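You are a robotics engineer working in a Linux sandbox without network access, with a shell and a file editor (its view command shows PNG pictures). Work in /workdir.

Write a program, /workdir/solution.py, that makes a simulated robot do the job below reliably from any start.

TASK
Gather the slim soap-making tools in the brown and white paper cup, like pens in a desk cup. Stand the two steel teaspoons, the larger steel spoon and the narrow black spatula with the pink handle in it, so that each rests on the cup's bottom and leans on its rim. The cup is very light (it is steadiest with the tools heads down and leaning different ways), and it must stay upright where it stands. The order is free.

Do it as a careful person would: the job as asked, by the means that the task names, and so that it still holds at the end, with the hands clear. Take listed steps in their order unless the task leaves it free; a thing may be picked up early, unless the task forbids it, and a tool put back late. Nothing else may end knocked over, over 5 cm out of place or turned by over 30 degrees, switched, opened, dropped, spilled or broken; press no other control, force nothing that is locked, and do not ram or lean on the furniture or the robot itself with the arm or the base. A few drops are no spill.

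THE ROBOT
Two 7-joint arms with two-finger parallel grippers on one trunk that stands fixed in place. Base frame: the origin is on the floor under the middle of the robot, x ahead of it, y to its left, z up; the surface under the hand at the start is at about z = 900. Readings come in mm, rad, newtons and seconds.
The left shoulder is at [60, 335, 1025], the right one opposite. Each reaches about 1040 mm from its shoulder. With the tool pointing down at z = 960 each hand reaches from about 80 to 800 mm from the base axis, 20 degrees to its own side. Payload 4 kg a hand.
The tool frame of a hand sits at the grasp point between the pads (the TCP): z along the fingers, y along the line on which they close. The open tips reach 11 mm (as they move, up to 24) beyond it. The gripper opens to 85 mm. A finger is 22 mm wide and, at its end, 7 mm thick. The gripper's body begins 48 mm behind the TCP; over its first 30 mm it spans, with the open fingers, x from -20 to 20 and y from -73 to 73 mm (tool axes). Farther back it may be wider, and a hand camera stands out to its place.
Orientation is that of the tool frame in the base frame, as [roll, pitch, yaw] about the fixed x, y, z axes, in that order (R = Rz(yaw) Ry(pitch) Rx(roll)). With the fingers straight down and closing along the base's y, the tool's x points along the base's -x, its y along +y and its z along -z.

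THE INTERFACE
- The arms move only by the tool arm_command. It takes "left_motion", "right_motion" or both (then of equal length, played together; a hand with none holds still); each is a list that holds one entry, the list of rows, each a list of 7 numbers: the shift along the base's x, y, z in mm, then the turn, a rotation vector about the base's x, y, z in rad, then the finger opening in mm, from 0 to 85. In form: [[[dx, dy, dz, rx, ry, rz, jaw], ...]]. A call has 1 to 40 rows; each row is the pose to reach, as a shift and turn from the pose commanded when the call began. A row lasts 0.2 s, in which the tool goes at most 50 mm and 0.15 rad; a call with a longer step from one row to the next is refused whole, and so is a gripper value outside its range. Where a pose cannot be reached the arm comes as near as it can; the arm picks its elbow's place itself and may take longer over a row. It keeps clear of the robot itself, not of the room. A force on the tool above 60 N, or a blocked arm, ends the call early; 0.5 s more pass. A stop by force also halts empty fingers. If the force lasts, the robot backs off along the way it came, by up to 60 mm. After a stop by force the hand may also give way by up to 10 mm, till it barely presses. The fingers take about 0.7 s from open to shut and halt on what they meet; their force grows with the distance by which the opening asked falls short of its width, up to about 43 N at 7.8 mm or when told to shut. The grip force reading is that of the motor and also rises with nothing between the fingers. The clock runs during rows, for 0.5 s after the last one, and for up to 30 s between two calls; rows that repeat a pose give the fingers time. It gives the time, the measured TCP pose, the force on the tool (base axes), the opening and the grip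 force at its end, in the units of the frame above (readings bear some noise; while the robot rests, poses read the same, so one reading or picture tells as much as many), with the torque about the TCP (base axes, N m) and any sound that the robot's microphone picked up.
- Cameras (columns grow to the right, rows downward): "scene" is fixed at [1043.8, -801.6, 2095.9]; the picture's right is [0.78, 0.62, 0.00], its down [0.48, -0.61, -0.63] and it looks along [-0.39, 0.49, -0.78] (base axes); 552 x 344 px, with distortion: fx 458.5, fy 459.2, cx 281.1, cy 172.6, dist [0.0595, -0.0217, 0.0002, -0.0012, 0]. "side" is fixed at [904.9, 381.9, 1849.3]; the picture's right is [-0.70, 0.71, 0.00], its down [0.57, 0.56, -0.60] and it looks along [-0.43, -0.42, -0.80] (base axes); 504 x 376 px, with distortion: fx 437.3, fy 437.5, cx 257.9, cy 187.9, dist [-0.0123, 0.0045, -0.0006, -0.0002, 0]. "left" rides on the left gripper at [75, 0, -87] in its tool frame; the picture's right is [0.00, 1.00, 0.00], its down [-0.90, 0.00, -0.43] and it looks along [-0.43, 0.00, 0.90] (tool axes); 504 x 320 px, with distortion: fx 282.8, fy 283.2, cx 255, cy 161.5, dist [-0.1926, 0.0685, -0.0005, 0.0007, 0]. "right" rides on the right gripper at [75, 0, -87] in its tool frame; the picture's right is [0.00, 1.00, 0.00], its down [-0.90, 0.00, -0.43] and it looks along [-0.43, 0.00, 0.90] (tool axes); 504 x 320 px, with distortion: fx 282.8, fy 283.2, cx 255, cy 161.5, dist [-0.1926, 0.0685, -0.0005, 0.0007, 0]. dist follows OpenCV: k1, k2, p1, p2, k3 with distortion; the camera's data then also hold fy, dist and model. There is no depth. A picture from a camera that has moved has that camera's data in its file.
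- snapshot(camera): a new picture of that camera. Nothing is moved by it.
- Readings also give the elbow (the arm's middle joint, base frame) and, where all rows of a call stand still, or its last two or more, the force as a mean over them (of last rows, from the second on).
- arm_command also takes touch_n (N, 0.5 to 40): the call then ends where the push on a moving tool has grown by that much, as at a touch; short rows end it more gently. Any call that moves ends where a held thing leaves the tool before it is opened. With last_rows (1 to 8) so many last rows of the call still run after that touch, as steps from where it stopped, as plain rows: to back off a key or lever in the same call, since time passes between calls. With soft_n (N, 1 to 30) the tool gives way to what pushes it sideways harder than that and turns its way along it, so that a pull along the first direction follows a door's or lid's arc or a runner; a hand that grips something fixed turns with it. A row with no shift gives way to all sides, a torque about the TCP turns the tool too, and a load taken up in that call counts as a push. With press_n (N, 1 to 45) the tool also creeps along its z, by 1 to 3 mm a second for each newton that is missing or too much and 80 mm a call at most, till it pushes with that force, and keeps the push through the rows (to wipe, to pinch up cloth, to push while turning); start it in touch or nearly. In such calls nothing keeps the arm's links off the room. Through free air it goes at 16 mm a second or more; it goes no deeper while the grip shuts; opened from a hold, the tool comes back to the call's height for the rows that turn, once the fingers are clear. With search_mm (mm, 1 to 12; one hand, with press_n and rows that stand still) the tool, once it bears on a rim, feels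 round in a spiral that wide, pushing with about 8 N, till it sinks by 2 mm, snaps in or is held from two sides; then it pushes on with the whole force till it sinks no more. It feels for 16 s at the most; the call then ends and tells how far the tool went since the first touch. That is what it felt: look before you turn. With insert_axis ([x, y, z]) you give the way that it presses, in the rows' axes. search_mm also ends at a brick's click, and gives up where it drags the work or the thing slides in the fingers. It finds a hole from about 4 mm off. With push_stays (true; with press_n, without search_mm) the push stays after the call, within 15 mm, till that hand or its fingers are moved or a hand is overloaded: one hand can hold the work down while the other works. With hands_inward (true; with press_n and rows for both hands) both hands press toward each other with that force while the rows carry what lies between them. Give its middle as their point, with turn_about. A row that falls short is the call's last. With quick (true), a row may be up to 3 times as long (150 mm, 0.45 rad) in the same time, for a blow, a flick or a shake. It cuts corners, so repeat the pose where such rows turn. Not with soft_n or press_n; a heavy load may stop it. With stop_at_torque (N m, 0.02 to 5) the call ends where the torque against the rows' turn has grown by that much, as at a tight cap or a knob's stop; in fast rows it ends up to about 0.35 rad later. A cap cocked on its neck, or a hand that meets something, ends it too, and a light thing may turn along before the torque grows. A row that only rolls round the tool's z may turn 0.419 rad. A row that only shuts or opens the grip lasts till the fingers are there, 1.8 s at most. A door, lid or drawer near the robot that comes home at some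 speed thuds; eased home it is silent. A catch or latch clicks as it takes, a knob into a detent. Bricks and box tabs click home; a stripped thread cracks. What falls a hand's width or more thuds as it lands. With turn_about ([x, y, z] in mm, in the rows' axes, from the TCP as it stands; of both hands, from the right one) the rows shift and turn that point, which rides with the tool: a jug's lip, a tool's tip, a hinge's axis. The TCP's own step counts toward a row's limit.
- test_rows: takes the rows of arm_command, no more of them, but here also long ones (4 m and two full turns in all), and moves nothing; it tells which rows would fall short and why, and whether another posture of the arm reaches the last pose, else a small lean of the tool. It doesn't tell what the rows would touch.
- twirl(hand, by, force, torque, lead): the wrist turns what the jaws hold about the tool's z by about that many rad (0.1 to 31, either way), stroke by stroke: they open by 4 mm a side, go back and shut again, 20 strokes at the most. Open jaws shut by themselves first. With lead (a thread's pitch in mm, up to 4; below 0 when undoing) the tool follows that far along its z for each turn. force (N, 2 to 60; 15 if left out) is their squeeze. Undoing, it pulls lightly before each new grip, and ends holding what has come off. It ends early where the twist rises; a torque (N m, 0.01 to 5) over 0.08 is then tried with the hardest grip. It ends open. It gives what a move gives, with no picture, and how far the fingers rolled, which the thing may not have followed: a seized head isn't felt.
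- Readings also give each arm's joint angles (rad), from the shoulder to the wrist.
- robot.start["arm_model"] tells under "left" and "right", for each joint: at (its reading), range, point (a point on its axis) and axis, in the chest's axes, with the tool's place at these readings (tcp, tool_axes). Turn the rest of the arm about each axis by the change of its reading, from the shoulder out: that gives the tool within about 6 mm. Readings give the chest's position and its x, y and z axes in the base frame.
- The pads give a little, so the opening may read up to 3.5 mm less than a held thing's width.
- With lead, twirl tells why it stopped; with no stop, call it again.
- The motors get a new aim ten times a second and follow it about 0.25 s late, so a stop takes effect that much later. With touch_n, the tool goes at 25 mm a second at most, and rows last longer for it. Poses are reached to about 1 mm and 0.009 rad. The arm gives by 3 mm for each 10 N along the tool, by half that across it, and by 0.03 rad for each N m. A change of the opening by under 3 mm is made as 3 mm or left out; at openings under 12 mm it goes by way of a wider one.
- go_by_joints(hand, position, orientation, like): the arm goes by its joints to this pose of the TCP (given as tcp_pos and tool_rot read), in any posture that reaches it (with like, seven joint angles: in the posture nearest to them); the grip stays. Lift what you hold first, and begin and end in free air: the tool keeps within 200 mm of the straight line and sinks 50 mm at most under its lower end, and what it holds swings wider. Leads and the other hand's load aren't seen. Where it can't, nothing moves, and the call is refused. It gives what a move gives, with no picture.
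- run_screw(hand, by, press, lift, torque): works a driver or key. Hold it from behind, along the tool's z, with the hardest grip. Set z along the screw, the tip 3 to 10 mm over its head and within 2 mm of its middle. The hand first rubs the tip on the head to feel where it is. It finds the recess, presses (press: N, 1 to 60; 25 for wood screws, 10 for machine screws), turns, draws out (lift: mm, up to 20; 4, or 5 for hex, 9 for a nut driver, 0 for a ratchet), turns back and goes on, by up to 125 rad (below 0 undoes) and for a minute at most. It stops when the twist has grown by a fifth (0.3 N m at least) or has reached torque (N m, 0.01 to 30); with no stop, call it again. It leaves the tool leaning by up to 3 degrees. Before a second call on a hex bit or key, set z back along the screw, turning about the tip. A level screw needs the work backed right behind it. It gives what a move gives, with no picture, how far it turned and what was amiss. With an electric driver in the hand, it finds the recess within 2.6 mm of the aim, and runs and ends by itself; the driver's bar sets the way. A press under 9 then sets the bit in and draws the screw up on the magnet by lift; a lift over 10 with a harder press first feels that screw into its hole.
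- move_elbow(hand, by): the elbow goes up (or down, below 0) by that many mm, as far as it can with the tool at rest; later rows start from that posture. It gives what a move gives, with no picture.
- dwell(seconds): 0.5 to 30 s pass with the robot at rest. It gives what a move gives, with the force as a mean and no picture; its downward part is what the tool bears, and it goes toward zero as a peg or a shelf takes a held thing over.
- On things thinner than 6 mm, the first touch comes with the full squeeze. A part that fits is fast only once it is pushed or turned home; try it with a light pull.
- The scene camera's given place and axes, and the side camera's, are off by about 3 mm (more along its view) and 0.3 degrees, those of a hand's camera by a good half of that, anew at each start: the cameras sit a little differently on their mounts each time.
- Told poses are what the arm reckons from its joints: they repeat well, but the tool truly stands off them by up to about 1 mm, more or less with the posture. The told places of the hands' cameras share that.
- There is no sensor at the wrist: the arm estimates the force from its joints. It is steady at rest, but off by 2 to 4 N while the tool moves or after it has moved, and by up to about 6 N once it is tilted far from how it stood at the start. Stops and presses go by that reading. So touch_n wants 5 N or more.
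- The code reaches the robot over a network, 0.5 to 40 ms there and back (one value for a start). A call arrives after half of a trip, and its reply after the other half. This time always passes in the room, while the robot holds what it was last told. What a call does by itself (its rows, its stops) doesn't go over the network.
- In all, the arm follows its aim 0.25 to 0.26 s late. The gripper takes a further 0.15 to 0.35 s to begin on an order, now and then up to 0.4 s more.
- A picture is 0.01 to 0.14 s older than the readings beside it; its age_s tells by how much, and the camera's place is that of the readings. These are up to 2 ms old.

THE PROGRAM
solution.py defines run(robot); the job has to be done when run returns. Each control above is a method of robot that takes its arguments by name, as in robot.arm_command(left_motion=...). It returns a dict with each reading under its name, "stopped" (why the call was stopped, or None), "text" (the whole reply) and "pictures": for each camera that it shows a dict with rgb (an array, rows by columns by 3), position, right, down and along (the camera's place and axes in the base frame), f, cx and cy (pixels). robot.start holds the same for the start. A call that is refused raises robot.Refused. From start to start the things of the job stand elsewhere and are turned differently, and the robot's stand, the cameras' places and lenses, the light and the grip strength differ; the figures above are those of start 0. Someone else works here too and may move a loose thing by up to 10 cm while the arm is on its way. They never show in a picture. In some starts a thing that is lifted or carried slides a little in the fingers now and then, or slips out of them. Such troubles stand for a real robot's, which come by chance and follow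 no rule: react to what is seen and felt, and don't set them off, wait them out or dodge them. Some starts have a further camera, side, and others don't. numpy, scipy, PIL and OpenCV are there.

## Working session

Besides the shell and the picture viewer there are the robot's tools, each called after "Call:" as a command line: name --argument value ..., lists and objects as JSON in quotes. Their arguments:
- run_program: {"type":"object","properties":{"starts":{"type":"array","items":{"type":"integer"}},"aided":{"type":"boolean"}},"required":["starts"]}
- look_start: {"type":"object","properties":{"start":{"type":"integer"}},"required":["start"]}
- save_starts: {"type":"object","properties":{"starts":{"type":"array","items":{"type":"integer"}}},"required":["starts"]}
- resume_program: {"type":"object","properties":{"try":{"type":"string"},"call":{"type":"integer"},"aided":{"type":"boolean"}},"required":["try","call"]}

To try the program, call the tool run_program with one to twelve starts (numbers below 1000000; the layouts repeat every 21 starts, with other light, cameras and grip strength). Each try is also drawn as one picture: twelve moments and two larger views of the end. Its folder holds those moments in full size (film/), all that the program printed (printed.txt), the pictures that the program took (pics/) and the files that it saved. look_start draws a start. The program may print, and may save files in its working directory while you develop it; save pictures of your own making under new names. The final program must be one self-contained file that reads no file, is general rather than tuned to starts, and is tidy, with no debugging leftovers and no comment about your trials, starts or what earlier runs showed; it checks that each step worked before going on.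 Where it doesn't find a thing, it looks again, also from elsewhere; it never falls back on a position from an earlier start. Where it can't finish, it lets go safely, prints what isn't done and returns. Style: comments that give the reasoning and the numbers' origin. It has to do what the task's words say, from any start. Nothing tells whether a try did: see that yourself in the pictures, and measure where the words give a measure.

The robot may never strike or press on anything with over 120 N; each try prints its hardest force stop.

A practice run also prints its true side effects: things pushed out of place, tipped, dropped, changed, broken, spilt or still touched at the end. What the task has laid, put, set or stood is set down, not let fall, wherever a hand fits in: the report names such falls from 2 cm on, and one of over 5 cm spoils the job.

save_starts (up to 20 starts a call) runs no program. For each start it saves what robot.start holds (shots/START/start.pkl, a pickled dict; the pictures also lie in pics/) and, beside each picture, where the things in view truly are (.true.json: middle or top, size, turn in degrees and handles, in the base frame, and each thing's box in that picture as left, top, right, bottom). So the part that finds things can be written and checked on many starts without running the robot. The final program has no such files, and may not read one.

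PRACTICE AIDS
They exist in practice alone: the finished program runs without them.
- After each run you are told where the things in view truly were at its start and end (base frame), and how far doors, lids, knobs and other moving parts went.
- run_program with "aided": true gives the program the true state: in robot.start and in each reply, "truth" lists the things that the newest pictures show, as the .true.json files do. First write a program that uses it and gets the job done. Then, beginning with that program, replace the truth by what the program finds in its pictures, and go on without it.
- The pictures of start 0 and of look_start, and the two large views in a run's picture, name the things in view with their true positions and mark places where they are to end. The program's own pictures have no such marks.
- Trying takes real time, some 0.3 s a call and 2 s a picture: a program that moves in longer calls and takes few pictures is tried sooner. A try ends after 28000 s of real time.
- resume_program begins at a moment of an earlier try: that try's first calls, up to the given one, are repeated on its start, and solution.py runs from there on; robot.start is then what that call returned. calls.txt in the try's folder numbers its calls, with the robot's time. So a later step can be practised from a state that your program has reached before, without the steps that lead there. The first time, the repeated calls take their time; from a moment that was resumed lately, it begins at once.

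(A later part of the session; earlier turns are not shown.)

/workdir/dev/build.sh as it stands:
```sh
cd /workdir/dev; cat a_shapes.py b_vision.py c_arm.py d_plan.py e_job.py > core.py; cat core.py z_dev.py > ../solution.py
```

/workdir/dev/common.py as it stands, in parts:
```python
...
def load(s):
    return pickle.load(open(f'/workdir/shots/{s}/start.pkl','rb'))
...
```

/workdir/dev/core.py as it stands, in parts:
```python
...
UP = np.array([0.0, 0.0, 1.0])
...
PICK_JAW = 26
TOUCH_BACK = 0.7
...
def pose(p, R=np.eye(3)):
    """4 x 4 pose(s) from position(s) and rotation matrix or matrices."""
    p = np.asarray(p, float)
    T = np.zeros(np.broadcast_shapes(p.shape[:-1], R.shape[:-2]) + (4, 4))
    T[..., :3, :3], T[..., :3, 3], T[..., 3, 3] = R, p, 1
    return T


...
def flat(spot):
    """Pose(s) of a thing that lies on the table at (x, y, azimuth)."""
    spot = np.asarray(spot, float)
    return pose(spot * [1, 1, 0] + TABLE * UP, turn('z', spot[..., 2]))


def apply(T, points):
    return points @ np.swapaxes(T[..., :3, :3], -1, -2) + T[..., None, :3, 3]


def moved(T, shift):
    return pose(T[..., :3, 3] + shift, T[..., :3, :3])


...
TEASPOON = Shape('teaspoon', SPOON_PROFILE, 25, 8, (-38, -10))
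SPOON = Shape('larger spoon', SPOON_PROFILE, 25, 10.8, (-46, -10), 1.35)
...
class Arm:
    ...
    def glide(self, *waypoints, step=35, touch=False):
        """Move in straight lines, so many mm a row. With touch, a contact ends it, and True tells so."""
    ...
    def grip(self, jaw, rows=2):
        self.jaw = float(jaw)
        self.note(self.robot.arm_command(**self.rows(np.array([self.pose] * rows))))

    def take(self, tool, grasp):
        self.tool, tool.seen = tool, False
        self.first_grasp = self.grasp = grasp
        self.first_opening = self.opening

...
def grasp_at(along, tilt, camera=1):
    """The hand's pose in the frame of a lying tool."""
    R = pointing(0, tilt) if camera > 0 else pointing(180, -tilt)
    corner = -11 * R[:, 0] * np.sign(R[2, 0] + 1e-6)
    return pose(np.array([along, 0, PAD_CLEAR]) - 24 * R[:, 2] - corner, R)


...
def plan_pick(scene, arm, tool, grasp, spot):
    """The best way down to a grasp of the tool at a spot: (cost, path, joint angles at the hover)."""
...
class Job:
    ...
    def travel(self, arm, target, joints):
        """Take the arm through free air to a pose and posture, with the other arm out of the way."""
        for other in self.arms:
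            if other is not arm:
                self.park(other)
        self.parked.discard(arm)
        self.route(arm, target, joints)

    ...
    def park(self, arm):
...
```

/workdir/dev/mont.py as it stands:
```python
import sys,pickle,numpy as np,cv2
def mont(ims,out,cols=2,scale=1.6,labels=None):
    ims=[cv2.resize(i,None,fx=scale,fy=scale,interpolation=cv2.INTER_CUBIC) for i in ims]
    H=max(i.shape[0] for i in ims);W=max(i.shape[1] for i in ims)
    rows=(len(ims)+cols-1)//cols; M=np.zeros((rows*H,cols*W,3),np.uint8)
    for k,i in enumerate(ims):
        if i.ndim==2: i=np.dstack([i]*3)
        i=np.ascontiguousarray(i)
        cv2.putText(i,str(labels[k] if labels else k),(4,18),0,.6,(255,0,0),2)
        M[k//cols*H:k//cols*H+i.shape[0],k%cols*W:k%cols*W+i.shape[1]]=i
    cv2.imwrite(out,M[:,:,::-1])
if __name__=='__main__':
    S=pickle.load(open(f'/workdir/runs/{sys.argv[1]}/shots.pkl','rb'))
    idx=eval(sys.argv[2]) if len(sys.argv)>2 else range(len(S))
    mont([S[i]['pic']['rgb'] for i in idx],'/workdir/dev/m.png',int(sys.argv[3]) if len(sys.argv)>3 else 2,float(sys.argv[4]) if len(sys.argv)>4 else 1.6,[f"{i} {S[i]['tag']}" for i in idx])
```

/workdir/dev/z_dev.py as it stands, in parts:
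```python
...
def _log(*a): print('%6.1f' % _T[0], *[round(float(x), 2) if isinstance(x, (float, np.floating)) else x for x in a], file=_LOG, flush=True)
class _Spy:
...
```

```bash
cd /workdir/dev; cat e_job.py
```

```text
class Job:
    def __init__(self, robot):
        self.robot = robot
        self.scene = Scene()
        self.arms = [Arm(robot, side) for side in ('left', 'right')]
        self.parked = set()

    # Getting about

    def travel(self, arm, target, joints):
        """Take the arm through free air to a pose and posture, with the other arm out of the way."""
        for other in self.arms:
            if other is not arm:
                self.park(other)
        self.parked.discard(arm)
        self.route(arm, target, joints)

    def route(self, arm, target, joints):
        lack, postures = plan_route(self.scene, arm, joints)
        if lack > 10 and arm.reaches(moved(arm.pose, 100 * UP)):
            arm.glide(moved(arm.pose, 100 * UP))
            lack, postures = plan_route(self.scene, arm, joints)
        self.debug('route', arm.side, lack, postures) if lack else None
        legs = [q for a, b in zip(postures, postures[1:]) for q in np.linspace(a, b, int(np.abs(b - a).max() / 1.8) + 2)[1:]]
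        for q in legs[:-1]:
            arm.swing(arm.linkage.forward(q), q)
        arm.swing(target, joints)

    def park(self, arm):
        if arm not in self.parked:
            side = np.sign(arm.linkage.shoulder[1])
            homes = pose([370, 470 * side, 1200], pointing(np.arange(0, 360, 30.0), 0))
            q, strain = arm.linkage.postures(homes)
            i, k = np.unravel_index((strain + 0.3 * np.abs(q - arm.joints).sum(-1)).argmin(), strain.shape)
            self.route(arm, homes[i], q[i, k])
            self.parked.add(arm)

    # Looking

    def look_down(self, place, height):
        """A view of a place on the table, as nearly from above as an arm gets there; none where it doesn't."""
        arm = self.arms[0 if place[1] > 0 else 1]
        target = np.r_[place[:2], TABLE]
        azimuth = bearing(target - arm.linkage.shoulder)
        tilts = np.arange(25, 70, 10)
        poses = np.array([looking(target, pointing(azimuth, tilt), height, (0, -0.1)) for tilt in tilts])
        tight = crowding(self.scene.clearance(arm.body(poses)), 40)
        cost, i, q = cheapest(arm, poses[:, None], np.where(tight < 3, tight + tilts / 30, np.inf))
        if not np.isfinite(cost):
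            return []
        try:
            self.travel(arm, poses[i], q)
        except Setback as why:
            print(why)
        if arm.jaw < 85:
            arm.grip(85)
        return [arm.view()]

    def fixed_views(self):
        return [View(self.robot.snapshot(camera=name)['pictures'][name])
                for name in self.robot.start['pictures'] if name not in ('left', 'right')]

    def spot_tools(self, views, least):
        """Give the tools that are missing the surest finds in these views that no other tool accounts for."""
        scene = self.scene
        for sureness, shape, spot in sorted((find for view in views for find in find_tools(view)), key=lambda find: -find[0]):
            axis = apply(flat(spot), shape.across(np.linspace(shape.end, shape.tip, 12), 0))
            taken = [np.min([rod_distance(axis, *rod) for rod in tool.rods()], 0) < 10 for tool in scene.lying()]
            reach = min(np.linalg.norm(spot[:2] - arm.linkage.shoulder[:2]) for arm in self.arms)
            missing = [tool for tool in scene.tools if tool.shape is shape and not tool.seen and tool.stands is None]
            free = scene.edge == 0 or (scene.gap_under(axis) > 0).mean() > 0.6
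            free = free and (scene.cup is None or np.linalg.norm(axis[:, :2] - scene.cup, axis=1).min() > 30)
            if missing and sureness > least and reach < 1000 and free and all(t.mean() < 0.3 for t in taken):
                missing[0].spot, missing[0].seen = spot, True
                self.debug('found', shape.name, sureness, spot)

    def survey(self):
        """Look the table over from above, for the cup, the tools and all that stands about."""
        scene, views = self.scene, []
        for shift, height, least in ((0, 430, 1.25), (60, 360, 1.15)):
            for side in (1, -1):
                for x, y in ((450, 400), (650, 420), (850, 400), (860, 130), (650, 120), (450, 130)):
                    views += self.look_down(np.array([x + shift, (y - shift) * side]), height)
            self.park(self.arms[1])
            fixed = self.fixed_views()
            sureness, place = max((find_cup(view) for view in views + fixed), key=lambda find: find[0])
            scene.cup = place if sureness > 0.4 else None
            self.spot_tools(views, least)
            if scene.cup is not None and len(scene.lying()) == 4:
                break
        if scene.cup is None:
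            raise Setback('the cup is not to be seen')
        scene.map_clutter(views + fixed)

    def search(self, tool):
        """Look for a tool that is not where it was, first round that place, then all over the table."""
        last = np.array([550, 0]) if tool.spot is None else tool.spot[:2]
        for shift, height, least in ((0, 400, 1.25), (70, 340, 1.05)):
            places = [np.array([x + shift, y + shift]) for x in (430, 630, 830) for y in (400, 130, -130, -400, -600)]
            for place in [last.clip([420, -600], [900, 550])] + sorted(places, key=lambda place: np.linalg.norm(place - last)):
                self.spot_tools(self.look_down(place, height), least)
                if tool.seen:
                    return

    def watch(self, arm, tool):
        """Update the tool's spot from close by, once two pictures in a row show it at rest."""
        before = None
        for _ in range(25):
            view = arm.view()
            spot, quality = fit_tool(view, tool.shape, tool.spot)
            if quality < 0.38:
                tool.seen = False
                raise Setback(f'the {tool.shape.name} is no longer where it was')
            tool.spot = spot
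            points = apply(flat([spot]), tool.shape.outline * [1, 0.6, 1])
            if before and np.nanmean(np.abs(view.at(view.bright, points) - before.at(before.bright, points))) < 0.08:
                return
            before = view
            arm.grip(arm.jaw, 1)

    def see_cup(self, view):
        """Update the cup's place from a view of its side; only an upright cup fits."""
        place, sureness = fit_cup(view, self.scene.cup)
        if sureness < 0.5:
            place, sureness = fit_cup(view, find_cup(view)[1])
        self.debug('cup', place, sureness)
        if sureness < 0.5:
            sureness, place = max((find_cup(view) for view in self.fixed_views()), key=lambda find: find[0])
            if sureness > 0.4:
                self.scene.move_cup(place)
            raise Setback('the cup does not show where it stood')
        self.scene.move_cup(place)

    def cup_has_moved(self):
        """With the tool over it, the hand's camera misses the cup; the fixed ones place it to about 10 mm."""
        finds = [find_cup(view) for view in self.fixed_views()]
        self.debug('fixed', [(s, p - self.scene.cup) for s, p in finds])
        places = [place for sureness, place in finds if sureness > 0.5]
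        if places and all(np.linalg.norm(place - self.scene.cup) > 25 for place in places):
            self.scene.move_cup(places[0])
            return True
        return False

    # Handling

    def pick(self, arm, tool, grasp):
        """Take the tool off the table and lift it."""
        name = tool.shape.name
        _, path, q = plan_pick(self.scene, arm, tool, grasp, tool.spot)
        self.travel(arm, path[0], q)
        arm.jaw = PICK_JAW
        if not arm.reaches(path[1], moved(path[2], -3 * UP)):
            raise Setback(f'the {name} is out of reach that way')
        arm.glide(path[1])
        for _ in range(4):
            self.watch(arm, tool)
            hand = flat(tool.spot) @ grasp
            mm, rad = apart(hand, path[2])
            if mm > 25 or rad > 0.25:
                raise Setback(f'the {name} has moved')
            arm.glide(moved(hand, 20 * UP), moved(hand, 6 * UP), step=10)
            self.watch(arm, tool)
            mm, rad = apart(hand, flat(tool.spot) @ grasp)
            if mm < 5.5 and rad < 0.07:
                break
            arm.glide(moved(hand, 45 * UP))
        else:
            raise Setback(f'the {name} does not keep still')
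        hand = flat(tool.spot) @ grasp
        touched = arm.glide(moved(hand, 2 * UP), moved(hand, -7 * UP), step=1.2, touch=True)
        contact = arm.pose[2, 3] - hand[2, 3]
        self.debug('touch', contact, touched)
        if not touched or contact > 2.5:
            raise Setback('the fingers did not come down on the table')
        hand = moved(hand, (contact + TOUCH_BACK) * UP)
        arm.glide(hand)
        arm.grip(0)
        if not 0.55 < arm.opening / tool.shape.width < 1.25:
            self.debug('missed', arm.opening)
            raise Setback(f'the fingers did not close on the handle of the {name}')
        pitch = Rot.from_matrix(hand[:3, :3].T @ arm.pose[:3, :3]).as_rotvec(degrees=True)[1]
        arm.take(tool, grasp @ pose(24 * UP, turn('y', np.array(pitch))) @ pose(-24 * UP))
        self.debug('shut', arm)
        arm.glide(moved(hand, 45 * UP), path[0], step=25)

    def lay(self, arm, spot):
        """Lay the held tool on the table at a spot, and rise."""
        tool = arm.tool
        _, path, q = plan_pick(self.scene, arm, tool, arm.grasp, spot)
        self.travel(arm, path[0], q)
        hand = moved(path[2], (tool.shape.half.max() if arm.on_edge() else 0) * UP)
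        arm.glide(path[1], moved(hand, 20 * UP), step=25)
        if not arm.glide(moved(hand, 6 * UP), step=4, touch=True):
            arm.glide(moved(hand, -3 * UP), step=1.2, touch=True)
        arm.tool, tool.spot, tool.seen = None, spot, True
        arm.grip(PICK_JAW)
        arm.glide(path[1], path[0], step=25)

    def any_picks(self, tool):
        """(cost, arm, grasp) of all ways to take the tool just to move it, the best first."""
        options = []
        for arm in self.arms:
            for rank, along in enumerate(tool.shape.holds[1:]):
                for tilt, camera in [(tilt, way) for way in (1, -1) for tilt in way * np.array([-12, 1, 15, 30, 42, 54])]:
                    grasp = grasp_at(along - 5 * np.sign(tilt), tilt, camera)
                    cost = plan_pick(self.scene, arm, tool, grasp, tool.spot)[0]
                    options.append((cost + abs(tilt) / 80 + 0.2 * (camera < 0) + 0.4 * rank, arm, grasp))
        return sorted(options, key=lambda option: option[0])

    def regrasp(self, tool, slot):
        """Move a tool that cannot be taken as the slot needs it to where it can."""
        scene, takers, options = self.scene, [], []
        for arm in self.arms:
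            tilt, cost = min(entry_costs(scene, arm, slot).items(), key=lambda item: item[1])
            if np.isfinite(cost):
                takers.append((arm, tilt, cost))
        for cost, arm, grasp in self.any_picks(tool)[:4]:
            rest, spot = plan_rest(scene, arm, tool, grasp, takers)
            options.append((cost + rest, arm, grasp, spot))
        cost, arm, grasp, spot = min(options, key=lambda option: option[0])
        self.debug('regrasp', cost, arm.side, np.degrees(np.arcsin(grasp[0, 2])), grasp[0, 3], spot)
        if not np.isfinite(cost):
            raise Setback(f'no arm reaches the {tool.shape.name}')
        self.pick(arm, tool, grasp)
        self.lay(arm, spot)

    def lower(self, arm, path):
        """From over the rim, lower the tool to the cup's floor. Where it doesn't get there, rise again and tell so."""
        ways = path[1:] @ np.linalg.inv(arm.grasp)
        view = arm.view()
        self.debug('pre', arm)
        arm.refit(view)
        self.debug('over', arm)
        over, half, end = ways @ arm.grasp
        if not arm.glide(over, half, moved(end, 10 * UP), step=5, touch=True):
            arm.glide(end, step=2, touch=True)
        short = arm.pose[2, 3] - end[2, 3]
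        self.debug('down', short, arm, 0)
        if short > 8:
            arm.glide(*([half] if short < 45 else []), over, step=15)
        return short <= 8

    def stand(self, arm, slot):
        """Carry the held tool to the cup and stand it in its slot."""
        scene, tool = self.scene, arm.tool
        for _ in range(3):
            cost, path, q, twist = plan_entry(scene, arm, slot)
            self.debug('entry', cost, q, twist, path[0][:3, 3])
            if not np.isfinite(cost):
                raise Setback('the cup is out of reach')
            self.travel(arm, path[0], q)
            if arm.on_edge():
                raise Setback(f'the {tool.shape.name} has turned on edge in the fingers')
            before = arm.view()
            self.debug('pre', arm)
            arm.refit(before)
            self.debug('held', arm)
            self.see_cup(before)
            cost, path, q, twist = plan_entry(scene, arm, slot, here=True)
            if np.isfinite(cost) and arm.reaches(*path[1:], moved(path[3], -80 * path[3][:3, 2])):
                try:
                    arm.glide(path[1], step=25)
                    if not arm.on_edge() and not self.cup_has_moved() and self.lower(arm, path):
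                        break
                    arm.glide(path[0], step=25)
                except Slip as why:
                    print(why)
                    self.debug('setback', why)
                    break
            self.debug('again')
            scene.doubt += 0.5
        else:
            raise Setback(f'the {tool.shape.name} does not go into the cup')
        slipped, arm.tool, tool.stands = arm.tool is None, None, slot.tool_pose(scene.cup, twist, 0, 0)
        arm.grip(tool.shape.width + 7, 3)
        if arm.pose[2, 3] < path[1][2, 3] - 10:
            back = -arm.pose[:3, 2]
            arm.glide(moved(arm.pose, 35 * back), step=8)
            arm.glide(moved(arm.pose, 45 * back), step=25)
        arm.glide(path[0], step=25)
        after = arm.view()
        self.see_cup(after)
        change = new_handle(before, after, scene.cup, tool)
        self.debug('after', change)
        if slipped or change < 0.08:
            stands, tool.stands, tool.spot = tool.stands, None, np.r_[scene.cup, 0]
            self.search(tool)
            if tool.seen:
                raise Setback(f'the {tool.shape.name} lies beside the cup')
            tool.stands = stands

    def advance(self, slot, dearest):
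        """One step toward having a tool in the slot: it goes straight in, unless that costs dearest more than a regrasp."""
        scene = self.scene
        tools = [tool for tool in scene.lying() if tool.shape is slot.shape]
        picks = lambda tool, arm, tilt: plan_pick(scene, arm, tool, grasp_at(tool.shape.holds[0], tilt), tool.spot)[0]
        cost, arm, tilt, tool = min(((*plan, tool) for tool in tools for plan in direct_plans(scene, self.arms, tool, slot, picks)),
                                    key=lambda plan: plan[0])
        easiest = min(min(entry_costs(scene, other, slot).values()) for other in self.arms)
        if not np.isfinite(easiest):
            raise Setback('the cup is out of reach')
        other, loose = min(((tool, self.any_picks(tool)[0][0]) for tool in tools), key=lambda pair: pair[1])
        self.debug('fill', slot.shape.name, cost, arm.side, tilt, 'else', easiest, loose)
        if cost >= easiest + loose + dearest:
            self.regrasp(other, slot)
        else:
            self.pick(arm, tool, grasp_at(tool.shape.holds[0], tilt))
            self.stand(arm, slot)

    def recover(self):
        """After a setback: what is held is laid down, and hands that are low let go and rise."""
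        for arm in self.arms:
            if arm.tool:
                cost, spot = plan_rest(self.scene, arm, arm.tool, arm.grasp, [])
                if not np.isfinite(cost):
                    raise Setback(f'there is no room to lay the {arm.tool.shape.name} down')
                self.lay(arm, spot)
            elif arm.pose[2, 3] < TABLE + 160:
                if arm.jaw < PICK_JAW:
                    arm.grip(PICK_JAW)
                arm.glide(moved(arm.pose, 40 * UP))
                rises = np.concatenate([pick_paths(arm, moved(arm.pose, -60 * UP)[None], ease, pull)[:, 0]
                                        for ease in (0, 0.4, 0.8) for pull in (0, 70)])
                for rise in rises[np.argsort(crowding(self.scene.clearance(arm.body(rises)), 40), kind='stable')]:
                    if arm.reaches(rise):
                        arm.glide(rise)
                        break

    def fill(self, slot):
        """Go on until a tool stands in the slot, or can't be found, or keeps failing."""
        scene, failures, patience = self.scene, 0, REGRASP_COST
        tools = [tool for tool in scene.tools if tool.shape is slot.shape and tool.stands is None]
        scene.doubt = 0.0
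        for _ in range(20):
            try:
                self.recover()
                for tool in scene.tools:
                    if not tool.seen and not tool.lost and tool.stands is None:
                        self.search(tool)
                        tool.lost = not tool.seen
                if not any(tool.seen for tool in tools):
                    return
                afresh, failures = failures == 3, failures % 3
                self.advance(slot, -np.inf if afresh else patience)
                patience += REGRASP_COST
            except Slip as why:
                print(why)
                self.debug('setback', why)
            except (Setback, self.robot.Refused) as why:
                print(why)
                self.debug('setback', why)
                failures += 1
                scene.doubt += 0.2
            if any(tool.stands is not None for tool in tools):
                return

    def work(self):
        self.survey()
        self.debug('survey')
        slots = plan_layout(self.scene, self.arms)
        self.debug('layout', [(s.azimuth, s.lean) for s in slots])
        for slot in slots:
            self.fill(slot)

    def finish(self):
        """Hands empty and clear, and word of what is not done."""
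        for _ in range(3):
            try:
                self.recover()
                for arm in self.arms:
                    self.park(arm)
                break
            except (Setback, self.robot.Refused) as why:
                print(why)
                self.scene.doubt += 1
        if max(find_cup(view)[0] for view in self.fixed_views()) < 0.4:
            print('Not done: the cup is not seen standing upright.')
        for tool in self.scene.tools:
            if tool.stands is None:
                print(f'Not done: a {tool.shape.name} does not stand in the cup.')

    def debug(self, *a):
        pass


def run(robot):
    job = Job(robot)
    try:
        job.work()
    except (Setback, robot.Refused) as why:
        print(why)
    job.finish()
```

```bash
cd /workdir/dev; cat b_vision.py; cat z_dev.py
```

```text
def climb(score, x, spread, rounds=12, n=120):
    """Maximise score(rows of parameters) by sampling round the best so far."""
    rng = np.random.default_rng(0)
    x, root = np.array(x, float), np.diag(np.array(spread, float))
    for _ in range(rounds):
        tries = x + rng.normal(size=(n, len(x))) @ root.T
        best = tries[np.argsort(-score(tries))[:n // 8]] - x
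        root = np.linalg.cholesky(0.8 * best.T @ best / len(best) + 0.2 * root @ root.T)
        x = x + best.mean(0)
    return x, float(score(x[None])[0])


def seen_mean(values, least=0.5):
    """Mean of the values in view (not NaN); it fades where under that share is in view."""
    return np.nansum(values, -1) / np.maximum(np.isfinite(values).sum(-1), least * values.shape[-1])


class View:
    """One picture with its camera. What the hand's own fingers hide reads as NaN."""

    def __init__(self, picture, hand=None, mount=CAMERA_PLACE, opening=None):
        self.lens = picture
        self.pos = np.array(picture['position']) if hand is None else hand[:3, 3] + hand[:3, :3] @ mount
        self.axes = np.array([picture['right'], picture['down'], picture['along']])
        rgb = cv2.GaussianBlur(picture['rgb'].astype(np.float32), (0, 0), 0.6) + 8
        hidden = np.zeros(rgb.shape[:2], np.uint8)
        if opening is not None:
            for part in finger_boxes(opening):
                for side in (1, -1):
                    corners = self.project(apply(hand, box(*part) * [1, side, 1]))
                    cv2.fillConvexPoly(hidden, cv2.convexHull(corners.round().astype(np.int32)), 1)
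        hidden = cv2.dilate(hidden, np.ones((3, 3))) > 0
        rgb /= np.median(rgb[~hidden], axis=0)
        rgb[hidden] = np.nan
        r, g, b = np.log(rgb).transpose(2, 0, 1)
        self.bright = np.log(rgb.mean(2))
        self.green = np.exp(g)
        self.darkest = np.where(hidden, np.nan, cv2.erode(np.nan_to_num(self.bright), np.ones((3, 3)))).astype(np.float32)
        self.brown = np.clip(np.minimum(r - b, 2 * (g - b)), 0, 0.8) * np.clip((r - g) / 0.15, 0, 1)
        self.pink = np.clip(np.minimum(r - g, 2 * (b - g) + 0.2), 0, 0.5)
        self.colour = np.maximum(np.abs(r - g), np.abs(r - b))

    def project(self, points):
        d = (points - self.pos) @ self.axes.T
        z = np.maximum(d[..., 2], 1e-3)
        x, y = d[..., 0] / z, d[..., 1] / z
        k1, k2, p1, p2, k3 = self.lens['dist']
        r2 = np.minimum(x * x + y * y, 1.8)
        k = 1 + r2 * (k1 + r2 * (k2 + r2 * k3))
        u = self.lens['f'] * (x * k + 2 * p1 * x * y + p2 * (r2 + 2 * x * x)) + self.lens['cx']
        v = self.lens['fy'] * (y * k + 2 * p2 * x * y + p1 * (r2 + 2 * y * y)) + self.lens['cy']
        return np.stack([u, v], -1).clip(-999, 9999).astype(np.float32)

    @staticmethod
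    def pixels(image, uv):
        rows = uv.reshape(len(uv), -1, 2)
        return cv2.remap(image, rows, None, cv2.INTER_LINEAR, borderValue=np.nan).reshape(uv.shape[:-1])

    def at(self, image, points):
        return self.pixels(image, self.project(points))

    def profile(self, image, points, outward, offsets):
        """The image so many pixels outward of each point."""
        uv = self.project(points)
        way = self.project(points + outward) - uv
        way /= np.linalg.norm(way, axis=-1, keepdims=True).clip(1e-6)
        return [self.pixels(image, uv + np.float32(k) * way) for k in offsets]


def fit_mount(picture, hand, opening):
    g = opening / 2 - 0.3
    edges = [((10, g + 1.5, 9.2), (10, g + 6, 9.2), (0, 0, 1), 8), ((8, g, 9.2), (-7, g, 9.2), (0, -1, 0), 8),
             ((-10, g, 5), (-10, g, -24), (0, -1, 0), 10), ((10, g + 7, 8), (10, g + 7, 2), (0, 1, 0), 4),
             ((-10, g + 1, -26.5), (-10, g + 3, -26.5), (0, 0, -1), 4)]
    points = np.vstack([np.linspace(a, b, n) * [1, s, 1] for a, b, _, n in edges for s in (1, -1)])
    outward = np.vstack([np.tile(o, (n, 1)) * [1, s, 1] for _, _, o, n in edges for s in (1, -1)]) @ hand[:3, :3].T
    view, error = View(picture, hand), np.zeros(3)

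    def score(shifts):
        inner, outer = view.profile(view.bright, apply(hand, points - shifts[:, None]), outward, (-width, width))
        return seen_mean(np.tanh((outer - inner) / 0.7))

    for width, spread in ((4, 2.5), (1, 0.7)):
        error, _ = climb(score, error, [spread] * 3)
    return CAMERA_PLACE + error


def body_parts(view, shape, poses):
    """For handle and head: how much darker than the table on both sides they are, station by station."""
    at = lambda image, points: view.at(image, apply(poses, points))
    parts = []
    for x, shares, gap in ((np.linspace(shape.end + 4, shape.neck - 12, 14), (-0.5, 0.5), 7),
                           (np.linspace(shape.neck + 7, shape.tip - 5, 7), (-0.8, -0.4, 0.4, 0.8), 9)):
        inside = np.tanh(np.array([at(view.darkest, shape.across(x, s)) for s in shares]) / -0.5).mean(0)
        outside = np.minimum(*[at(view.bright, shape.across(x, s, s * gap)) for s in (1, -1)])
        parts.append(inside + (outside + 0.15).clip(-1, 0))
    return parts


def body_score(view, shape, poses):
    """How well a whole dark body of this shape, with bare table round it, shows at each pose."""
    at = lambda image, points: view.at(image, apply(poses, points))
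    handle, head = [seen_mean(part, 0.8).clip(1e-3) for part in body_parts(view, shape, poses)]
    ends = at(view.bright, shape.across(np.array([shape.end - 7, shape.tip + 8, shape.end - 14, shape.tip + 15]), 0))
    pink = seen_mean(at(view.pink, shape.across(np.linspace(shape.end + 8, shape.neck - 5, 12), 0)))
    return np.sqrt(handle * head) + np.nan_to_num((ends + 0.3).clip(-1, 0), nan=-0.3).mean(-1) \
        + (0.6 * pink - 0.2 if shape is SPATULA else -2 * pink)


def edges(view, shape, poses, width):
    """For each point of the outline, how well it lies on an edge that has calm background outside it."""
    points, outward = apply(poses, shape.outline), shape.outward @ np.swapaxes(poses[:, :3, :3], 1, 2)
    if shape is SPATULA:
        inner, outer = view.profile(view.green, points, outward, (-width, width))
        return np.tanh(4 * (outer - inner))
    deep, inner, outer, far = view.profile(view.bright, points, outward, (-width - 1.5, -width, width, width + 2))
    step = np.tanh((outer - inner) / 0.3)
    return 0.9 * np.maximum(np.abs(step), 0.7 * np.tanh(np.abs(outer - deep) / 0.3)) + 0.1 * step \
        - 0.2 * width * np.tanh(np.abs(far - outer) / 0.3)


def edge_score(view, shape, poses, width):
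    return np.nan_to_num(edges(view, shape, poses, width), nan=0.2) @ shape.weight / shape.weight.sum()


def fit_tool(view, shape, spot, spread=5.0):
    """The tool's (x, y, azimuth) near a guess, also where only part of it shows, and how sure that is."""
    tries = spot + np.random.default_rng(0).normal(size=(int(60 * spread ** 2), 3)) * [spread, spread, 0.7 * spread]
    fits = []
    for spot in tries[np.argsort(-edge_score(view, shape, flat(tries), 2))[:int(spread)]]:
        spot, _ = climb(lambda s: edge_score(view, shape, flat(s), 1.5), spot, [2, 2, 1], 6, 96)
        fits.append(climb(lambda s: edge_score(view, shape, flat(s), 1), spot, [0.7, 0.7, 0.4], 6, 64))
    spot = max(fits, key=lambda fit: fit[1])[0]
    return spot, float(seen_mean(edges(view, shape, flat([spot]), 1.5), 0.3)[0])


def fit_held(view, shape, hand, grasp):
    """The grasp as the hand's own camera shows it: the tool may have slid along the pads and pitched about them."""
    pivot = pose([apply(grasp, np.array([[-11, 0, 24]]))[0, 0], 0, 3])

    def grasps(x):
        return pivot @ pose(x[:, :3] * [1, 1, 0], turn('y', x[:, 2]) @ turn('z', x[:, 3])) @ np.linalg.inv(pivot) @ grasp

    def score(x):
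        poses = hand @ np.linalg.inv(grasps(x)) @ np.diag([1, shape.squeezed, 1, 1])
        slide, aside, pitch, yaw = x.T
        strangeness = ((slide + pitch) / 2.3) ** 2 + (pitch / 6) ** 2 + (aside / 0.8) ** 2 + (yaw / 0.8) ** 2
        return edge_score(view, shape, poses, width) - 0.01 * strangeness

    x = np.zeros(4)
    for width, share in ((3, 1.3), (1.8, 0.6), (1, 0.3)):
        x, _ = climb(score, x, np.array([3, 0.6, 3, 0.6]) * share, 10)
    return grasps(x[None])[0]


def table_grid(step):
    x, y = np.meshgrid(np.arange(150, 1250, step), np.arange(-850, 850, step), indexing='ij')
    return np.stack([x, y, 0 * x + TABLE], -1).astype(float)


def find_tools(view):
    """What may be tools in one view, as (sureness, shape, spot): a dark head first, then a handle in any direction."""
    grid = table_grid(3)
    dark = np.nan_to_num(-view.at(view.darkest, grid + 8 * UP)).clip(0, 0.8)
    blob = ndimage.gaussian_filter(dark, 3) - ndimage.gaussian_filter(dark, 11)
    peaks = (blob == ndimage.maximum_filter(blob, 9)) & (blob > 0.12)
    azimuth = np.arange(0, 360, 3.0)
    found = []
    for head in grid[peaks][np.argsort(-blob[peaks])[:40]]:
        for shape in (TEASPOON, SPOON, SPATULA):
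            spots = np.vstack([(head - heading(azimuth) * (shape.head + slide)) * [1, 1, 0] + azimuth[:, None] * UP
                               for slide in ((-18, -6, 6, 18) if shape is SPATULA else (-5, 5))])
            scores = body_score(view, shape, flat(spots))
            if scores.max() > 0.25:
                spot, _ = climb(lambda s: body_score(view, shape, flat(s)), spots[scores.argmax()], [4, 4, 3], 5)
                spot, quality = fit_tool(view, shape, spot, 1.5)
                found.append((float(body_score(view, shape, flat([spot]))[0]) + quality, shape, spot))
    return found


def cup_score(view, places):
    """How well the brown and white bands of a cup that stands at each (x, y) show."""
    foot = np.c_[places[:, :2], np.full(len(places), TABLE)]
    azimuth = bearing(view.pos - foot)[:, None] + np.linspace(-50, 50, 7)
    at = lambda height: view.at(view.brown, foot[:, None] + cup_wall(azimuth, height))
    brown = np.minimum(at(32), at(79))
    white = np.maximum(at(55.5), at(101))
    return seen_mean(brown.clip(0, 0.5) - white, 0.8) / 0.5


def find_cup(view):
    """The likeliest place of the cup in one view, as (sureness, (x, y))."""
    grid = table_grid(5).reshape(-1, 3)
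    near = view.at(view.brown, (grid + cup_wall(bearing(view.pos - grid), 79))[:, None].reshape(220, -1, 3)).ravel() > 0.2
    if not near.any():
        return 0.0, grid[0, :2]
    places = grid[near][:30000, :2]
    place, sureness = climb(lambda p: cup_score(view, p), places[cup_score(view, places).argmax()], [3, 3], 5, 64)
    return sureness, place


def fit_cup(view, place):
    """The cup's (x, y) near a guess, from the edges of its bands and the bright line of its rim."""
    around = heading(np.arange(0, 360, 9.0))

    def score(places):
        foot = np.c_[places, np.full(len(places), TABLE)][:, None]
        facing = bearing(view.pos - foot)
        steps = []
        for band in CUP_BANDS:
            for height, way in zip(band, (-1, 1)):
                points = foot + cup_wall(facing + np.linspace(-55, 55, 15), height)
                inner, outer = view.profile(view.brown, points, way * UP, (-width, width))
                steps.append(inner - outer)
        inner, rim, outer = view.profile(view.bright, foot + 43 * around + 111.3 * UP, around, (-2, 0, 2))
        return seen_mean(np.hstack(steps), 0.8) + 0.3 * seen_mean(np.tanh((2 * rim - inner - outer) / 0.2))

    place, _ = climb(lambda p: cup_score(view, p), place, [6, 6], 6, 64)
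    for width in (2, 1):
        place, _ = climb(score, place, [width, width], 6, 64)
    return place, float(cup_score(view, place[None])[0])


def new_handle(before, after, cup, tool):
    """How much two like views differ where the tool's handle should now lean on the rim, give or take 40 degrees."""
    shape, axis = tool.shape, np.r_[cup, 0]
    handle = apply(tool.stands, shape.across(np.linspace(shape.tip - 135, shape.tip - 100, 10), 0))
    points = apply(pose(axis, turn('z', np.arange(-40, 41, 2.0))), handle - axis)
    return float(seen_mean(np.abs(after.at(after.bright, points) - before.at(before.bright, points)).clip(0, 0.3)).max())


def shade(view):
    """How much darker each pixel is than a smooth fit of the bare table's brightness."""
    y, x = np.meshgrid(*[np.linspace(-1, 1, n) for n in view.bright.shape], indexing='ij')
    terms = np.stack([x ** i * y ** j for i in range(3) for j in range(3 - i)], -1)
    grey = view.colour[::6, ::6] < 0.12
    a, b = terms[::6, ::6][grey], view.bright[::6, ::6][grey]
    fit = np.r_[np.percentile(b, 60), np.zeros(5)]
    for scale in (0.3, 0.2, 0.15, 0.1, 0.1, 0.08, 0.08):
        weight = np.exp(-((b - a @ fit) / scale) ** 2 / 2)
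        fit = np.linalg.lstsq(a * weight[:, None], b * weight, rcond=None)[0]
    return (terms @ fit - view.bright).astype(np.float32)


# ---- development hooks ----
import pickle, sys, time, traceback
np.set_printoptions(precision=1, suppress=True, linewidth=220)
_LOG = open('log.txt', 'w'); _SHOTS = []; _TRUTH = {}; _T = [0]; _W0 = time.time()
_NAMES = {'mica spoon': TEASPOON, 'teaspoon': TEASPOON, 'spoon': SPOON, 'silicone spatula': SPATULA}
def _log(*a): print('%6.1f' % _T[0], *[round(float(x), 2) if isinstance(x, (float, np.floating)) else x for x in a], file=_LOG, flush=True)
class _Spy:
    def __init__(s, r): s._r = r; s.start = r.start; s.Refused = r.Refused; s.st = r.start
    def __getattr__(s, n):
        f = getattr(s._r, n)
        def g(**kw):
            try: rep = f(**kw)
            except s._r.Refused as e: _log('REFUSED', n, e); raise
            if 'time' in rep and n != 'test_rows': _T[0] = rep['time']
            if 'left_tcp_pos' in rep: s.st = rep
            for t in rep.get('truth') or []: _TRUTH[t['name']] = t
            if n == 'snapshot':
                c = kw['camera']; fr = sys._getframe(2)
                _SHOTS.append(dict(tag=fr.f_code.co_name, cam=c, t=_T[0], pic=rep['pictures'][c], truth=rep.get('truth'),
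                                   st={k: v for k, v in s.st.items() if k not in ('pictures', 'text', 'truth', 'arm_model')}))
            if n == 'test_rows' and 'fall short' in rep['text']: _log('TEST', rep['text'][:300])
            if n != 'test_rows' and (rep.get('stopped') or 'short' in rep.get('text', '')): _log('STOP', n, (rep.get('stopped') or rep['text'])[:90])
            return rep
        return g
def _state(job):
    cup = _TRUTH.get('used paper cup')
    if not cup: return ''
    o = f"cup {cup['centre'][:2]} tilt {cup['tilt']}"
    for n in _NAMES:
        t = _TRUTH.get(n)
        if t and np.hypot(*np.subtract(t['centre'], cup['centre'])[:2]) < 75:
            d = np.subtract(t['centre'], [*cup['centre'][:2], 905]); o += f" | {n[:4]} r{np.hypot(*d[:2]):.0f} az{bearing(d):.0f} z{d[2]:.0f} foot{t['foot_top_z'][0]-905:.0f} t{t['tilt']}"
    return o
def _dbg(job, tag, *a):
    a = list(a); arm = next((x for x in a if isinstance(x, Arm)), None)
    if arm:
        a = [x for x in a if x is not arm]; a += [arm.side, 'open', arm.opening]
        if tag == 'shut': arm.view(); _SHOTS[-1]['tag'] = 'shut'
        if tag == 'down': a.pop(1)
        elif tag in ('held', 'over'): _SHOTS[-1]['tag'] = tag
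        else: _SHOTS[-1].update(tag=tag, grasp=arm.grasp, shape=arm.tool.shape.name, mount=arm.mount)
        T = arm.pose @ np.linalg.inv(arm.grasp); c = apply(T, np.array([[0, 0, {TEASPOON: 7, SPOON: 9.2, SPATULA: 4}[arm.tool.shape]]]))[0]
        ts = [_TRUTH[n] for n in _NAMES if _NAMES[n] is arm.tool.shape and n in _TRUTH]
        if ts:
            t = min(ts, key=lambda t: np.linalg.norm(t['centre'] - c)); a += ['true-est(tool axes)', T[:3, :3].T @ (t['centre'] - c), 'tilt', t['tilt'] - np.degrees(np.arccos(T[2, 2])), 'T', t['tilt']]
        a += ['q', arm.joints]
    if tag == 'cup' and 'used paper cup' in _TRUTH: a += ['err', a[0] - _TRUTH['used paper cup']['centre'][:2]]
    if tag in ('down', 'released', 'after'): a += ['\n           ' + _state(job)]
    if tag == 'survey':
        sc = job.scene; a += ['cup', sc.cup, 'edge', sc.edge, [(t.shape.name[:3], None if t.spot is None else t.spot.round().tolist()) for t in sc.tools]]
        pickle.dump(dict(gap=sc.gap, cup=sc.cup, edge=sc.edge, spots=[t.spot for t in sc.tools]), open('scene.pkl', 'wb'))
    if tag == 'fixed': a = [x for s, p in a[0] for x in (s, p)]
    _log(tag, *a, '#%d' % (len(_SHOTS) - 1))
Job.debug = _dbg
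_fit = fit_tool
def fit_tool(view, shape, spot, spread=5.0):
    r = _fit(view, shape, spot, spread)
    if sys._getframe(1).f_code.co_name == 'watch':
        ts = [np.array([*t['centre'][:2], t['yaw'] + 180 * (shape is SPATULA)]) for n, t in _TRUTH.items() if _NAMES.get(n) is shape]
        e = min((np.r_[(r[0] - t)[:2], wrap(r[0][2] - t[2])] for t in ts), key=lambda e: np.hypot(*e[:2])) if ts else None
        _SHOTS[-1].update(shape=shape.name, guess=spot); _log('  watch', r[0], 'q', r[1], 'err', e, '#%d' % (len(_SHOTS) - 1))
    return r
_run = run
def run(robot):
    spy = _Spy(robot)
    try: _run(spy)
    except Exception: _log(traceback.format_exc()); print(traceback.format_exc()[-600:])
    finally:
        _log('END real %.0f' % (time.time() - _W0), _state(None)); pickle.dump(_SHOTS, open('shots.pkl', 'wb'))
```

```bash
cd /workdir/dev; cat exp3.py; cat lg.py; cat t28.py; ls ../runs | tail -20
```

```text
def run(robot):
    spy=_Spy(robot)
    try: exp(spy)
    except Exception: _log(traceback.format_exc())
def exp(spy):
    job=Job(spy); sc=job.scene; sc.gap+=500
    def T(n):
        for c in('side','scene'): spy.snapshot(camera=c)
        _SHOTS.clear(); return _TRUTH[n]
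    def inhand(arm,n):
        spy.snapshot(camera=arm.side); _SHOTS.clear(); t=_TRUTH[n]
        M=arm.pose@np.linalg.inv(arm.grasp); c=apply(M,np.array([[0,0,{TEASPOON:7,SPOON:9.2}[arm.tool.shape]]]))[0]
        return np.r_[M[:3,:3].T@(t['centre']-c),t['tilt']-np.degrees(np.arccos(M[2,2])),arm.opening]
    job.park(job.arms[0]); job.park(job.arms[1]); arm=job.arms[1]
    for n,tool,L in (('spoon',sc.tools[2],[(-48,38,1),(-38,0,1),(-48,0,1),(-48,38,1),(-38,38,1),(-10,0,1),(-20,20,1),(5,0,1),(-5,-15,-1),(-48,38,1)]),
                     ('teaspoon',sc.tools[0],[(-38,32,1),(-28,0,1),(-38,0,1),(-33,32,1),(-8,0,1),(-15,20,1),(0,0,1),(-5,-15,-1),(-10,45,1),(-38,26,1)])):
        for along,tilt,cam in L:
            t=T(n); tool.spot=np.array([*t['centre'][:2],t['yaw']]); tool.seen=True
            g=grasp_at(along,tilt,cam); hand=flat(tool.spot)@g
            try:
                cost,path,q=plan_pick(sc,arm,tool,g,tool.spot)
                if not np.isfinite(cost): _log('skip',along,tilt); continue
                job.travel(arm,path[0],q); arm.jaw=PICK_JAW; arm.glide(moved(hand,45*UP),moved(hand,4*UP),step=20)
                arm.glide(moved(hand,-7*UP),step=1.2,touch=True); c=arm.pose[2,3]-hand[2,3]
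                hand=moved(hand,(c+TOUCH_BACK)*UP); arm.glide(hand); arm.grip(0); arm.tool,arm.grasp=tool,g; tool.shape.width=arm.opening
                o=[n,along,tilt,'c',c,'t0',t['tilt'],inhand(arm,n)]
                arm.glide(moved(hand,25*UP),step=25); o+=[inhand(arm,n)]
                for k in range(4): arm.glide(moved(hand,70*UP),moved(hand,22*UP),step=49)
                o+=[inhand(arm,n)]
                arm.glide(moved(hand,1*UP),step=4,touch=True); arm.tool=None; arm.grip(PICK_JAW); arm.glide(path[1],path[0])
                _log(*o)
            except Setback as why:
                _log(*o,why); arm.tool=None; arm.glide(moved(arm.pose,90*UP)); 
            spy.dwell(seconds=3)
import sys,re,glob,numpy as np
for pat in sys.argv[1:]:
  for r in sorted(glob.glob('/workdir/runs/'+pat)):
    L=open(r+'/log.txt').read().replace('\n           ',' @ ').split('\n'); o=[]; cur=''
    num=lambda s:[float(x) for x in re.findall(r'-?\d+\.?\d*',s)]
    def E(l):
        m=re.search(r'axes\) \[(.*?)\] tilt (\S+)',l)
        return '?' if not m else '%+.0f,%+.0f,%+.0f/%+.0f'%(*num(m[1]),float(m[2]))
    pre=0
    for l in L:
        w=l.split()
        if len(w)<2: continue
        k=w[1]
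        if k=='fill': o.append(cur); cur=f" {w[0]} "+' '.join(w[2:w.index('else')]); pre=0
        elif k=='regrasp': cur+=' REGRASP '+' '.join(w[2:5])
        elif k=='shut': cur+=f" shut {w[w.index('open')+1]} {E(l)}"
        elif k=='pre' and not pre: cur+=' pre '+E(l); pre=1
        elif k in('held','over'): cur+=f' {k} '+E(l)
        elif k=='down': cur+=f" down {w[2]} {E(l)}"
        elif k=='after': m=re.search(r'cup \[(.*?)\] tilt (\d+)',l); cur+=f" new {w[2]} cup {num(m[1]) if m else ''} feet {re.findall(r'foot(-?\d+)',l)}".replace("'",'').replace('.0','')
        elif k=='cup' and 'err' in l:
            e=num(l.split('err')[1].split('#')[0])
            if np.hypot(*e)>2.5: cur+=f' CUPERR {e}'
        elif k=='watch':
            m=re.search(r'q (\S+) err \[(.*?)\]',l)
            if m and (float(m[1])<.5 or np.hypot(*num(m[2])[:2])>3.5): cur+=f' W({m[1]},{num(m[2])},{w[-1]})'
        elif k in('touch','pre','entry','layout','fixed','cup','found') or 'force on the tool changed' in l or 'left the tool' in l: pass
        elif k=='survey': cur+=' survey '+w[0]
        else: cur+=' ['+' '.join(w[1:])[:230 if k=='END' else 110].replace('setback ','')+']'
    print('==',r.split('/')[-1]); print('\n'.join(x[:420] for x in o+[cur] if x))
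from data import *
import sys,re
for pat in sys.argv[1:]:
  for r in sorted(glob.glob('/workdir/runs/'+pat)):
    L=open(r+'/log.txt').read().split('\n'); S=None; n=0
    for k,l in enumerate(L):
        if ' shut ' in l: sh=l; n+=1
        if 'slipped' in l:
            S=S or shots(os.path.basename(r)); i=int(sh.split('#')[-1]); a=S[i]
            P=hand_of(a['st'],a['cam'])[:3,3]
            t0=min([t for t in a['truth'] if t['name'] in KIND],key=lambda t:np.linalg.norm(t['centre']-P))
            t1=next((t for s in S[i+1:] if s['t']>float(l.split()[0]) for t in s['truth'] or [] if t['name']==t0['name']),None)
            print(os.path.basename(r),'grasp',n,t0['name'],'dt %.1f'%(float(l.split()[0])-float(sh.split()[0])),'from',t0['centre'][:2],t0['yaw'],'moved',t1 and (np.subtract(t1['centre'],t0['centre']),t1['yaw'],t1['tilt']), re.findall(r'row \d+',L[k-1]))
    print(os.path.basename(r),'grasps',n)
011_start8
012_start0
012_start2
013_start0
013_start14
013_start3
013_start7
014_start2
014_start3
015_start7
016_start0
016_start14
016_start3
016_start7
017_start11
017_start12
017_start13
017_start16
017_start6
017_start9
```

```bash
cd /workdir/dev; cat data.py | head -40; python - <<'E'
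import json,glob,numpy as np
for s in range(21):
    T={}
    for f in glob.glob(f'/workdir/shots/{s}/pics/*.true.json'):
        d=json.load(open(f)); d=d if isinstance(d,list) else d.get('things',d)
        for t in d: T[t['name']]=t
    o=f'{s:2d}'
    for n in ['used paper cup','mica spoon','teaspoon','spoon','silicone spatula']:
        t=T.get(n); o+=' | '+('?' if not t else '%4d %4d'%tuple(t['centre'][:2])+(' %4d'%t['yaw'] if 'cup' not in n else ''))
    print(o)
print([(n,t['size']) for n,t in T.items()])
E
```

```text
import glob,os,pickle,numpy as np,time,warnings
from common import load,truth,shots
from mont import mont
exec(open('/workdir/dev/core.py').read())
np.set_printoptions(precision=2,suppress=True,linewidth=200)
def hand_of(st,h): return pose(st[h+'_tcp_pos'],Rot.from_euler('xyz',st[h+'_tool_rot']).as_matrix())
_c={}
def cal(s,h):
    if (s,h) not in _c:
        st=load(s); _c[s,h]=fit_mount(st['pictures'][h],hand_of(st,h),st[h+'_opening'])
    return _c[s,h]
KIND={'mica spoon':TEASPOON,'teaspoon':TEASPOON,'spoon':SPOON,'silicone spatula':SPATULA}
def tspot(t): return np.array([*t['centre'][:2],t['yaw']+180*(t['name']=='silicone spatula')],float)
def views(pat,tags=None,c=1):
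    for run in sorted(glob.glob('/workdir/runs/'+pat)):
        if not os.path.exists(run+'/shots.pkl'): continue
        s=int(run.split('start')[1])
        for i,sh in enumerate(shots(os.path.basename(run))):
            h=sh['cam']
            if tags and sh['tag'] not in tags: continue
            v=View(sh['pic'],hand_of(sh['st'],h),cal(s,h) if c else CAMERA_PLACE,sh['st'][h+'_opening']) if h in('left','right') else View(sh['pic'])
            yield os.path.basename(run),i,s,sh,v
def draw(v,items,k=2,rgb=None):
    im=cv2.resize(v.lens['rgb'],None,fx=k,fy=k,interpolation=cv2.INTER_CUBIC)
    m=cv2.resize(np.isnan(v.bright).astype(np.uint8),None,fx=k,fy=k,interpolation=cv2.INTER_NEAREST)>0
    im[m]=im[m]//2+[0,0,60]
    for P,col in items:
        for u in (v.project(P).reshape(-1,2)+.5)*k: cv2.circle(im,(int(u[0]),int(u[1])),1,col,-1)
    return im
 0 |  483    6 |  499  267  177 |  585  158    9 |  559 -403   58 |  848 -112   54
 1 |  646  147 |  517  379  -85 |  417   54   20 |  633  -13   31 |  885  -26  -13
 2 |  751   51 |  490  205  -55 |  538  -66  138 |  516 -242   99 |  683 -236  153
 3 |  886    0 |  669   -6   -7 |  629   86  -16 |  606 -186 -173 |  610 -323  149
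 4 |  745  -60 |  559  190  153 |  511  -87   89 |  623 -424 -124 |  751 -234   16
 5 |  597 -102 |  519  142  -33 |  558   23 -162 |  544 -281  179 |  813 -139   30
 6 |  619   70 |  742  211   -2 |  553  265   69 |  431   50 -135 |  706 -147  174
 7 |  750  -26 |  387  193 -160 |  641  115  -51 |  522  -41   40 |  414 -420 -128
 8 |  675   99 |  541  135   69 |  476  309  -31 |  549  -51   85 |  891  -44   -6
 9 |  783  165 |  629  338  109 |  410  134  -79 |  730  -41  177 |  583 -346  -96
10 |  540  -69 |  452  221  148 |  430   42  102 |  445 -357  148 |  616 -171 -170
11 |  607    8 |  566  249 -144 |  431   17  176 |  530 -379 -165 |  719 -184  -64
12 |  747  111 |  484  132    4 |  502   -8  -62 |  502 -327  139 |  657 -177   -7
13 |  733  170 |  416   86 -110 |  479  289  138 |  679 -177 -168 |  442 -369 -130
14 |  791  127 |  509  224   83 |  399  178  107 |  389 -125  -96 |  655 -173 -136
15 |  869 -118 |  663   96  115 |  409  124 -159 |  434 -398  120 |  568 -345 -101
16 |  867   15 |  578  242  149 |  427  202  -32 |  649 -260   -7 |  723 -115   -1
17 |  768  -51 |  455  182  150 |  606   84  138 |  477 -377  178 |  757 -210    0
18 |  678 -232 |  592  185   33 |  554   68   15 |  487 -292 -126 |  598 -522  -91
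19 |  882  -30 |  683  173  173 |  459  246  175 |  590 -200 -138 |  518  -35  171
20 |  614  -17 |  504  433 -170 |  525  311 -152 |  397  -76  124 |  480 -316 -129
[('mica spoon', [140.0, 29.0, 14.0]), ('used cup', [42.0, 42.0]), ('teaspoon', [140.0, 29.0, 14.0]), ('spoon', [189.0, 39.0, 18.0]), ('silicone spatula', [235.0, 34.0, 8.0]), ('used paper cup', [90.0, 88.0, 112.0])]
```

View /workdir/start0/pics/000_scene.png

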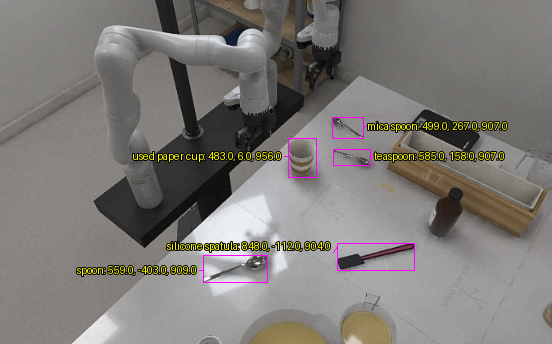

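```bash
cd /workdir/dev; cat > exp4.py <<'E'
def run(robot):
    spy=_Spy(robot)
    try: exp(spy)
    except Exception: _log(traceback.format_exc())
def exp(spy):
    job=Job(spy); sc=job.scene; sc.gap+=500
    def T(n):
        for c in('side','scene'):
            if c in spy.start['pictures']: spy.snapshot(camera=c)
        _SHOTS.clear(); return _TRUTH[n]
    def inhand(arm,n):
        spy.snapshot(camera=arm.side); _SHOTS.clear(); t=_TRUTH[n]
        M=arm.pose@np.linalg.inv(arm.grasp); c=apply(M,np.array([[0,0,{TEASPOON:7,SPOON:9.2}[arm.tool.shape]]]))[0]
        return np.r_[M[:3,:3].T@(t['centre']-c),t['tilt']-np.degrees(np.arccos(M[2,2])),arm.opening]
    job.park(job.arms[0]); job.park(job.arms[1])
    for n,tool,arm,L in (('mica spoon',sc.tools[0],job.arms[0],[(8,1,1)]*5+[(0,1,1)]*3),('spoon',sc.tools[2],job.arms[1],[(14,1,1)]*5+[(0,1,1)]*3)):
        for along,tilt,cam in L:
            t=T(n); tool.spot=np.array([*t['centre'][:2],t['yaw']]); tool.seen=True
            g=grasp_at(along,tilt,cam); hand=flat(tool.spot)@g; o=[]
            try:
                cost,path,q=plan_pick(sc,arm,tool,g,tool.spot)
                if not np.isfinite(cost): _log('skip',along,tilt); continue
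                job.travel(arm,path[0],q); arm.jaw=PICK_JAW; arm.glide(moved(hand,45*UP))
                for k in range(3):
                    spy.snapshot(camera=arm.side); t=_TRUTH[n]; tool.spot=np.array([*t['centre'][:2],t['yaw']]); hand=flat(tool.spot)@g; arm.glide(moved(hand,45*UP))
                arm.glide(moved(hand,4*UP),step=20)
                arm.glide(moved(hand,-7*UP),step=1.2,touch=True); c=arm.pose[2,3]-hand[2,3]
                hand=moved(hand,(c+TOUCH_BACK)*UP); arm.glide(hand); arm.grip(0); arm.take(tool,g)
                o=[n,along,tilt,'c',c,'t0',t['tilt'],inhand(arm,n)]
                arm.glide(moved(hand,60*UP),step=25); o+=[inhand(arm,n)]
                for k in range(5):
                    arm.glide(moved(hand,130*UP),moved(hand,[40,0,130]),moved(hand,[0,0,100]),moved(hand,70*UP),step=20); o+=[inhand(arm,n)]
                arm.glide(moved(hand,12*UP),step=15); arm.glide(moved(hand,1*UP),step=4,touch=True); arm.tool=None; arm.grip(PICK_JAW); arm.glide(moved(hand,100*UP))
                _log(*o)
            except Setback as why:
                _log(*o,why); arm.tool=None; arm.glide(moved(arm.pose,60*UP)); 
            spy.dwell(seconds=2)
E
sh build.sh; cp ../solution.py good_017.py; cat core.py z_dev.py exp4.py > ../solution.py
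```

```text
(no output)
```

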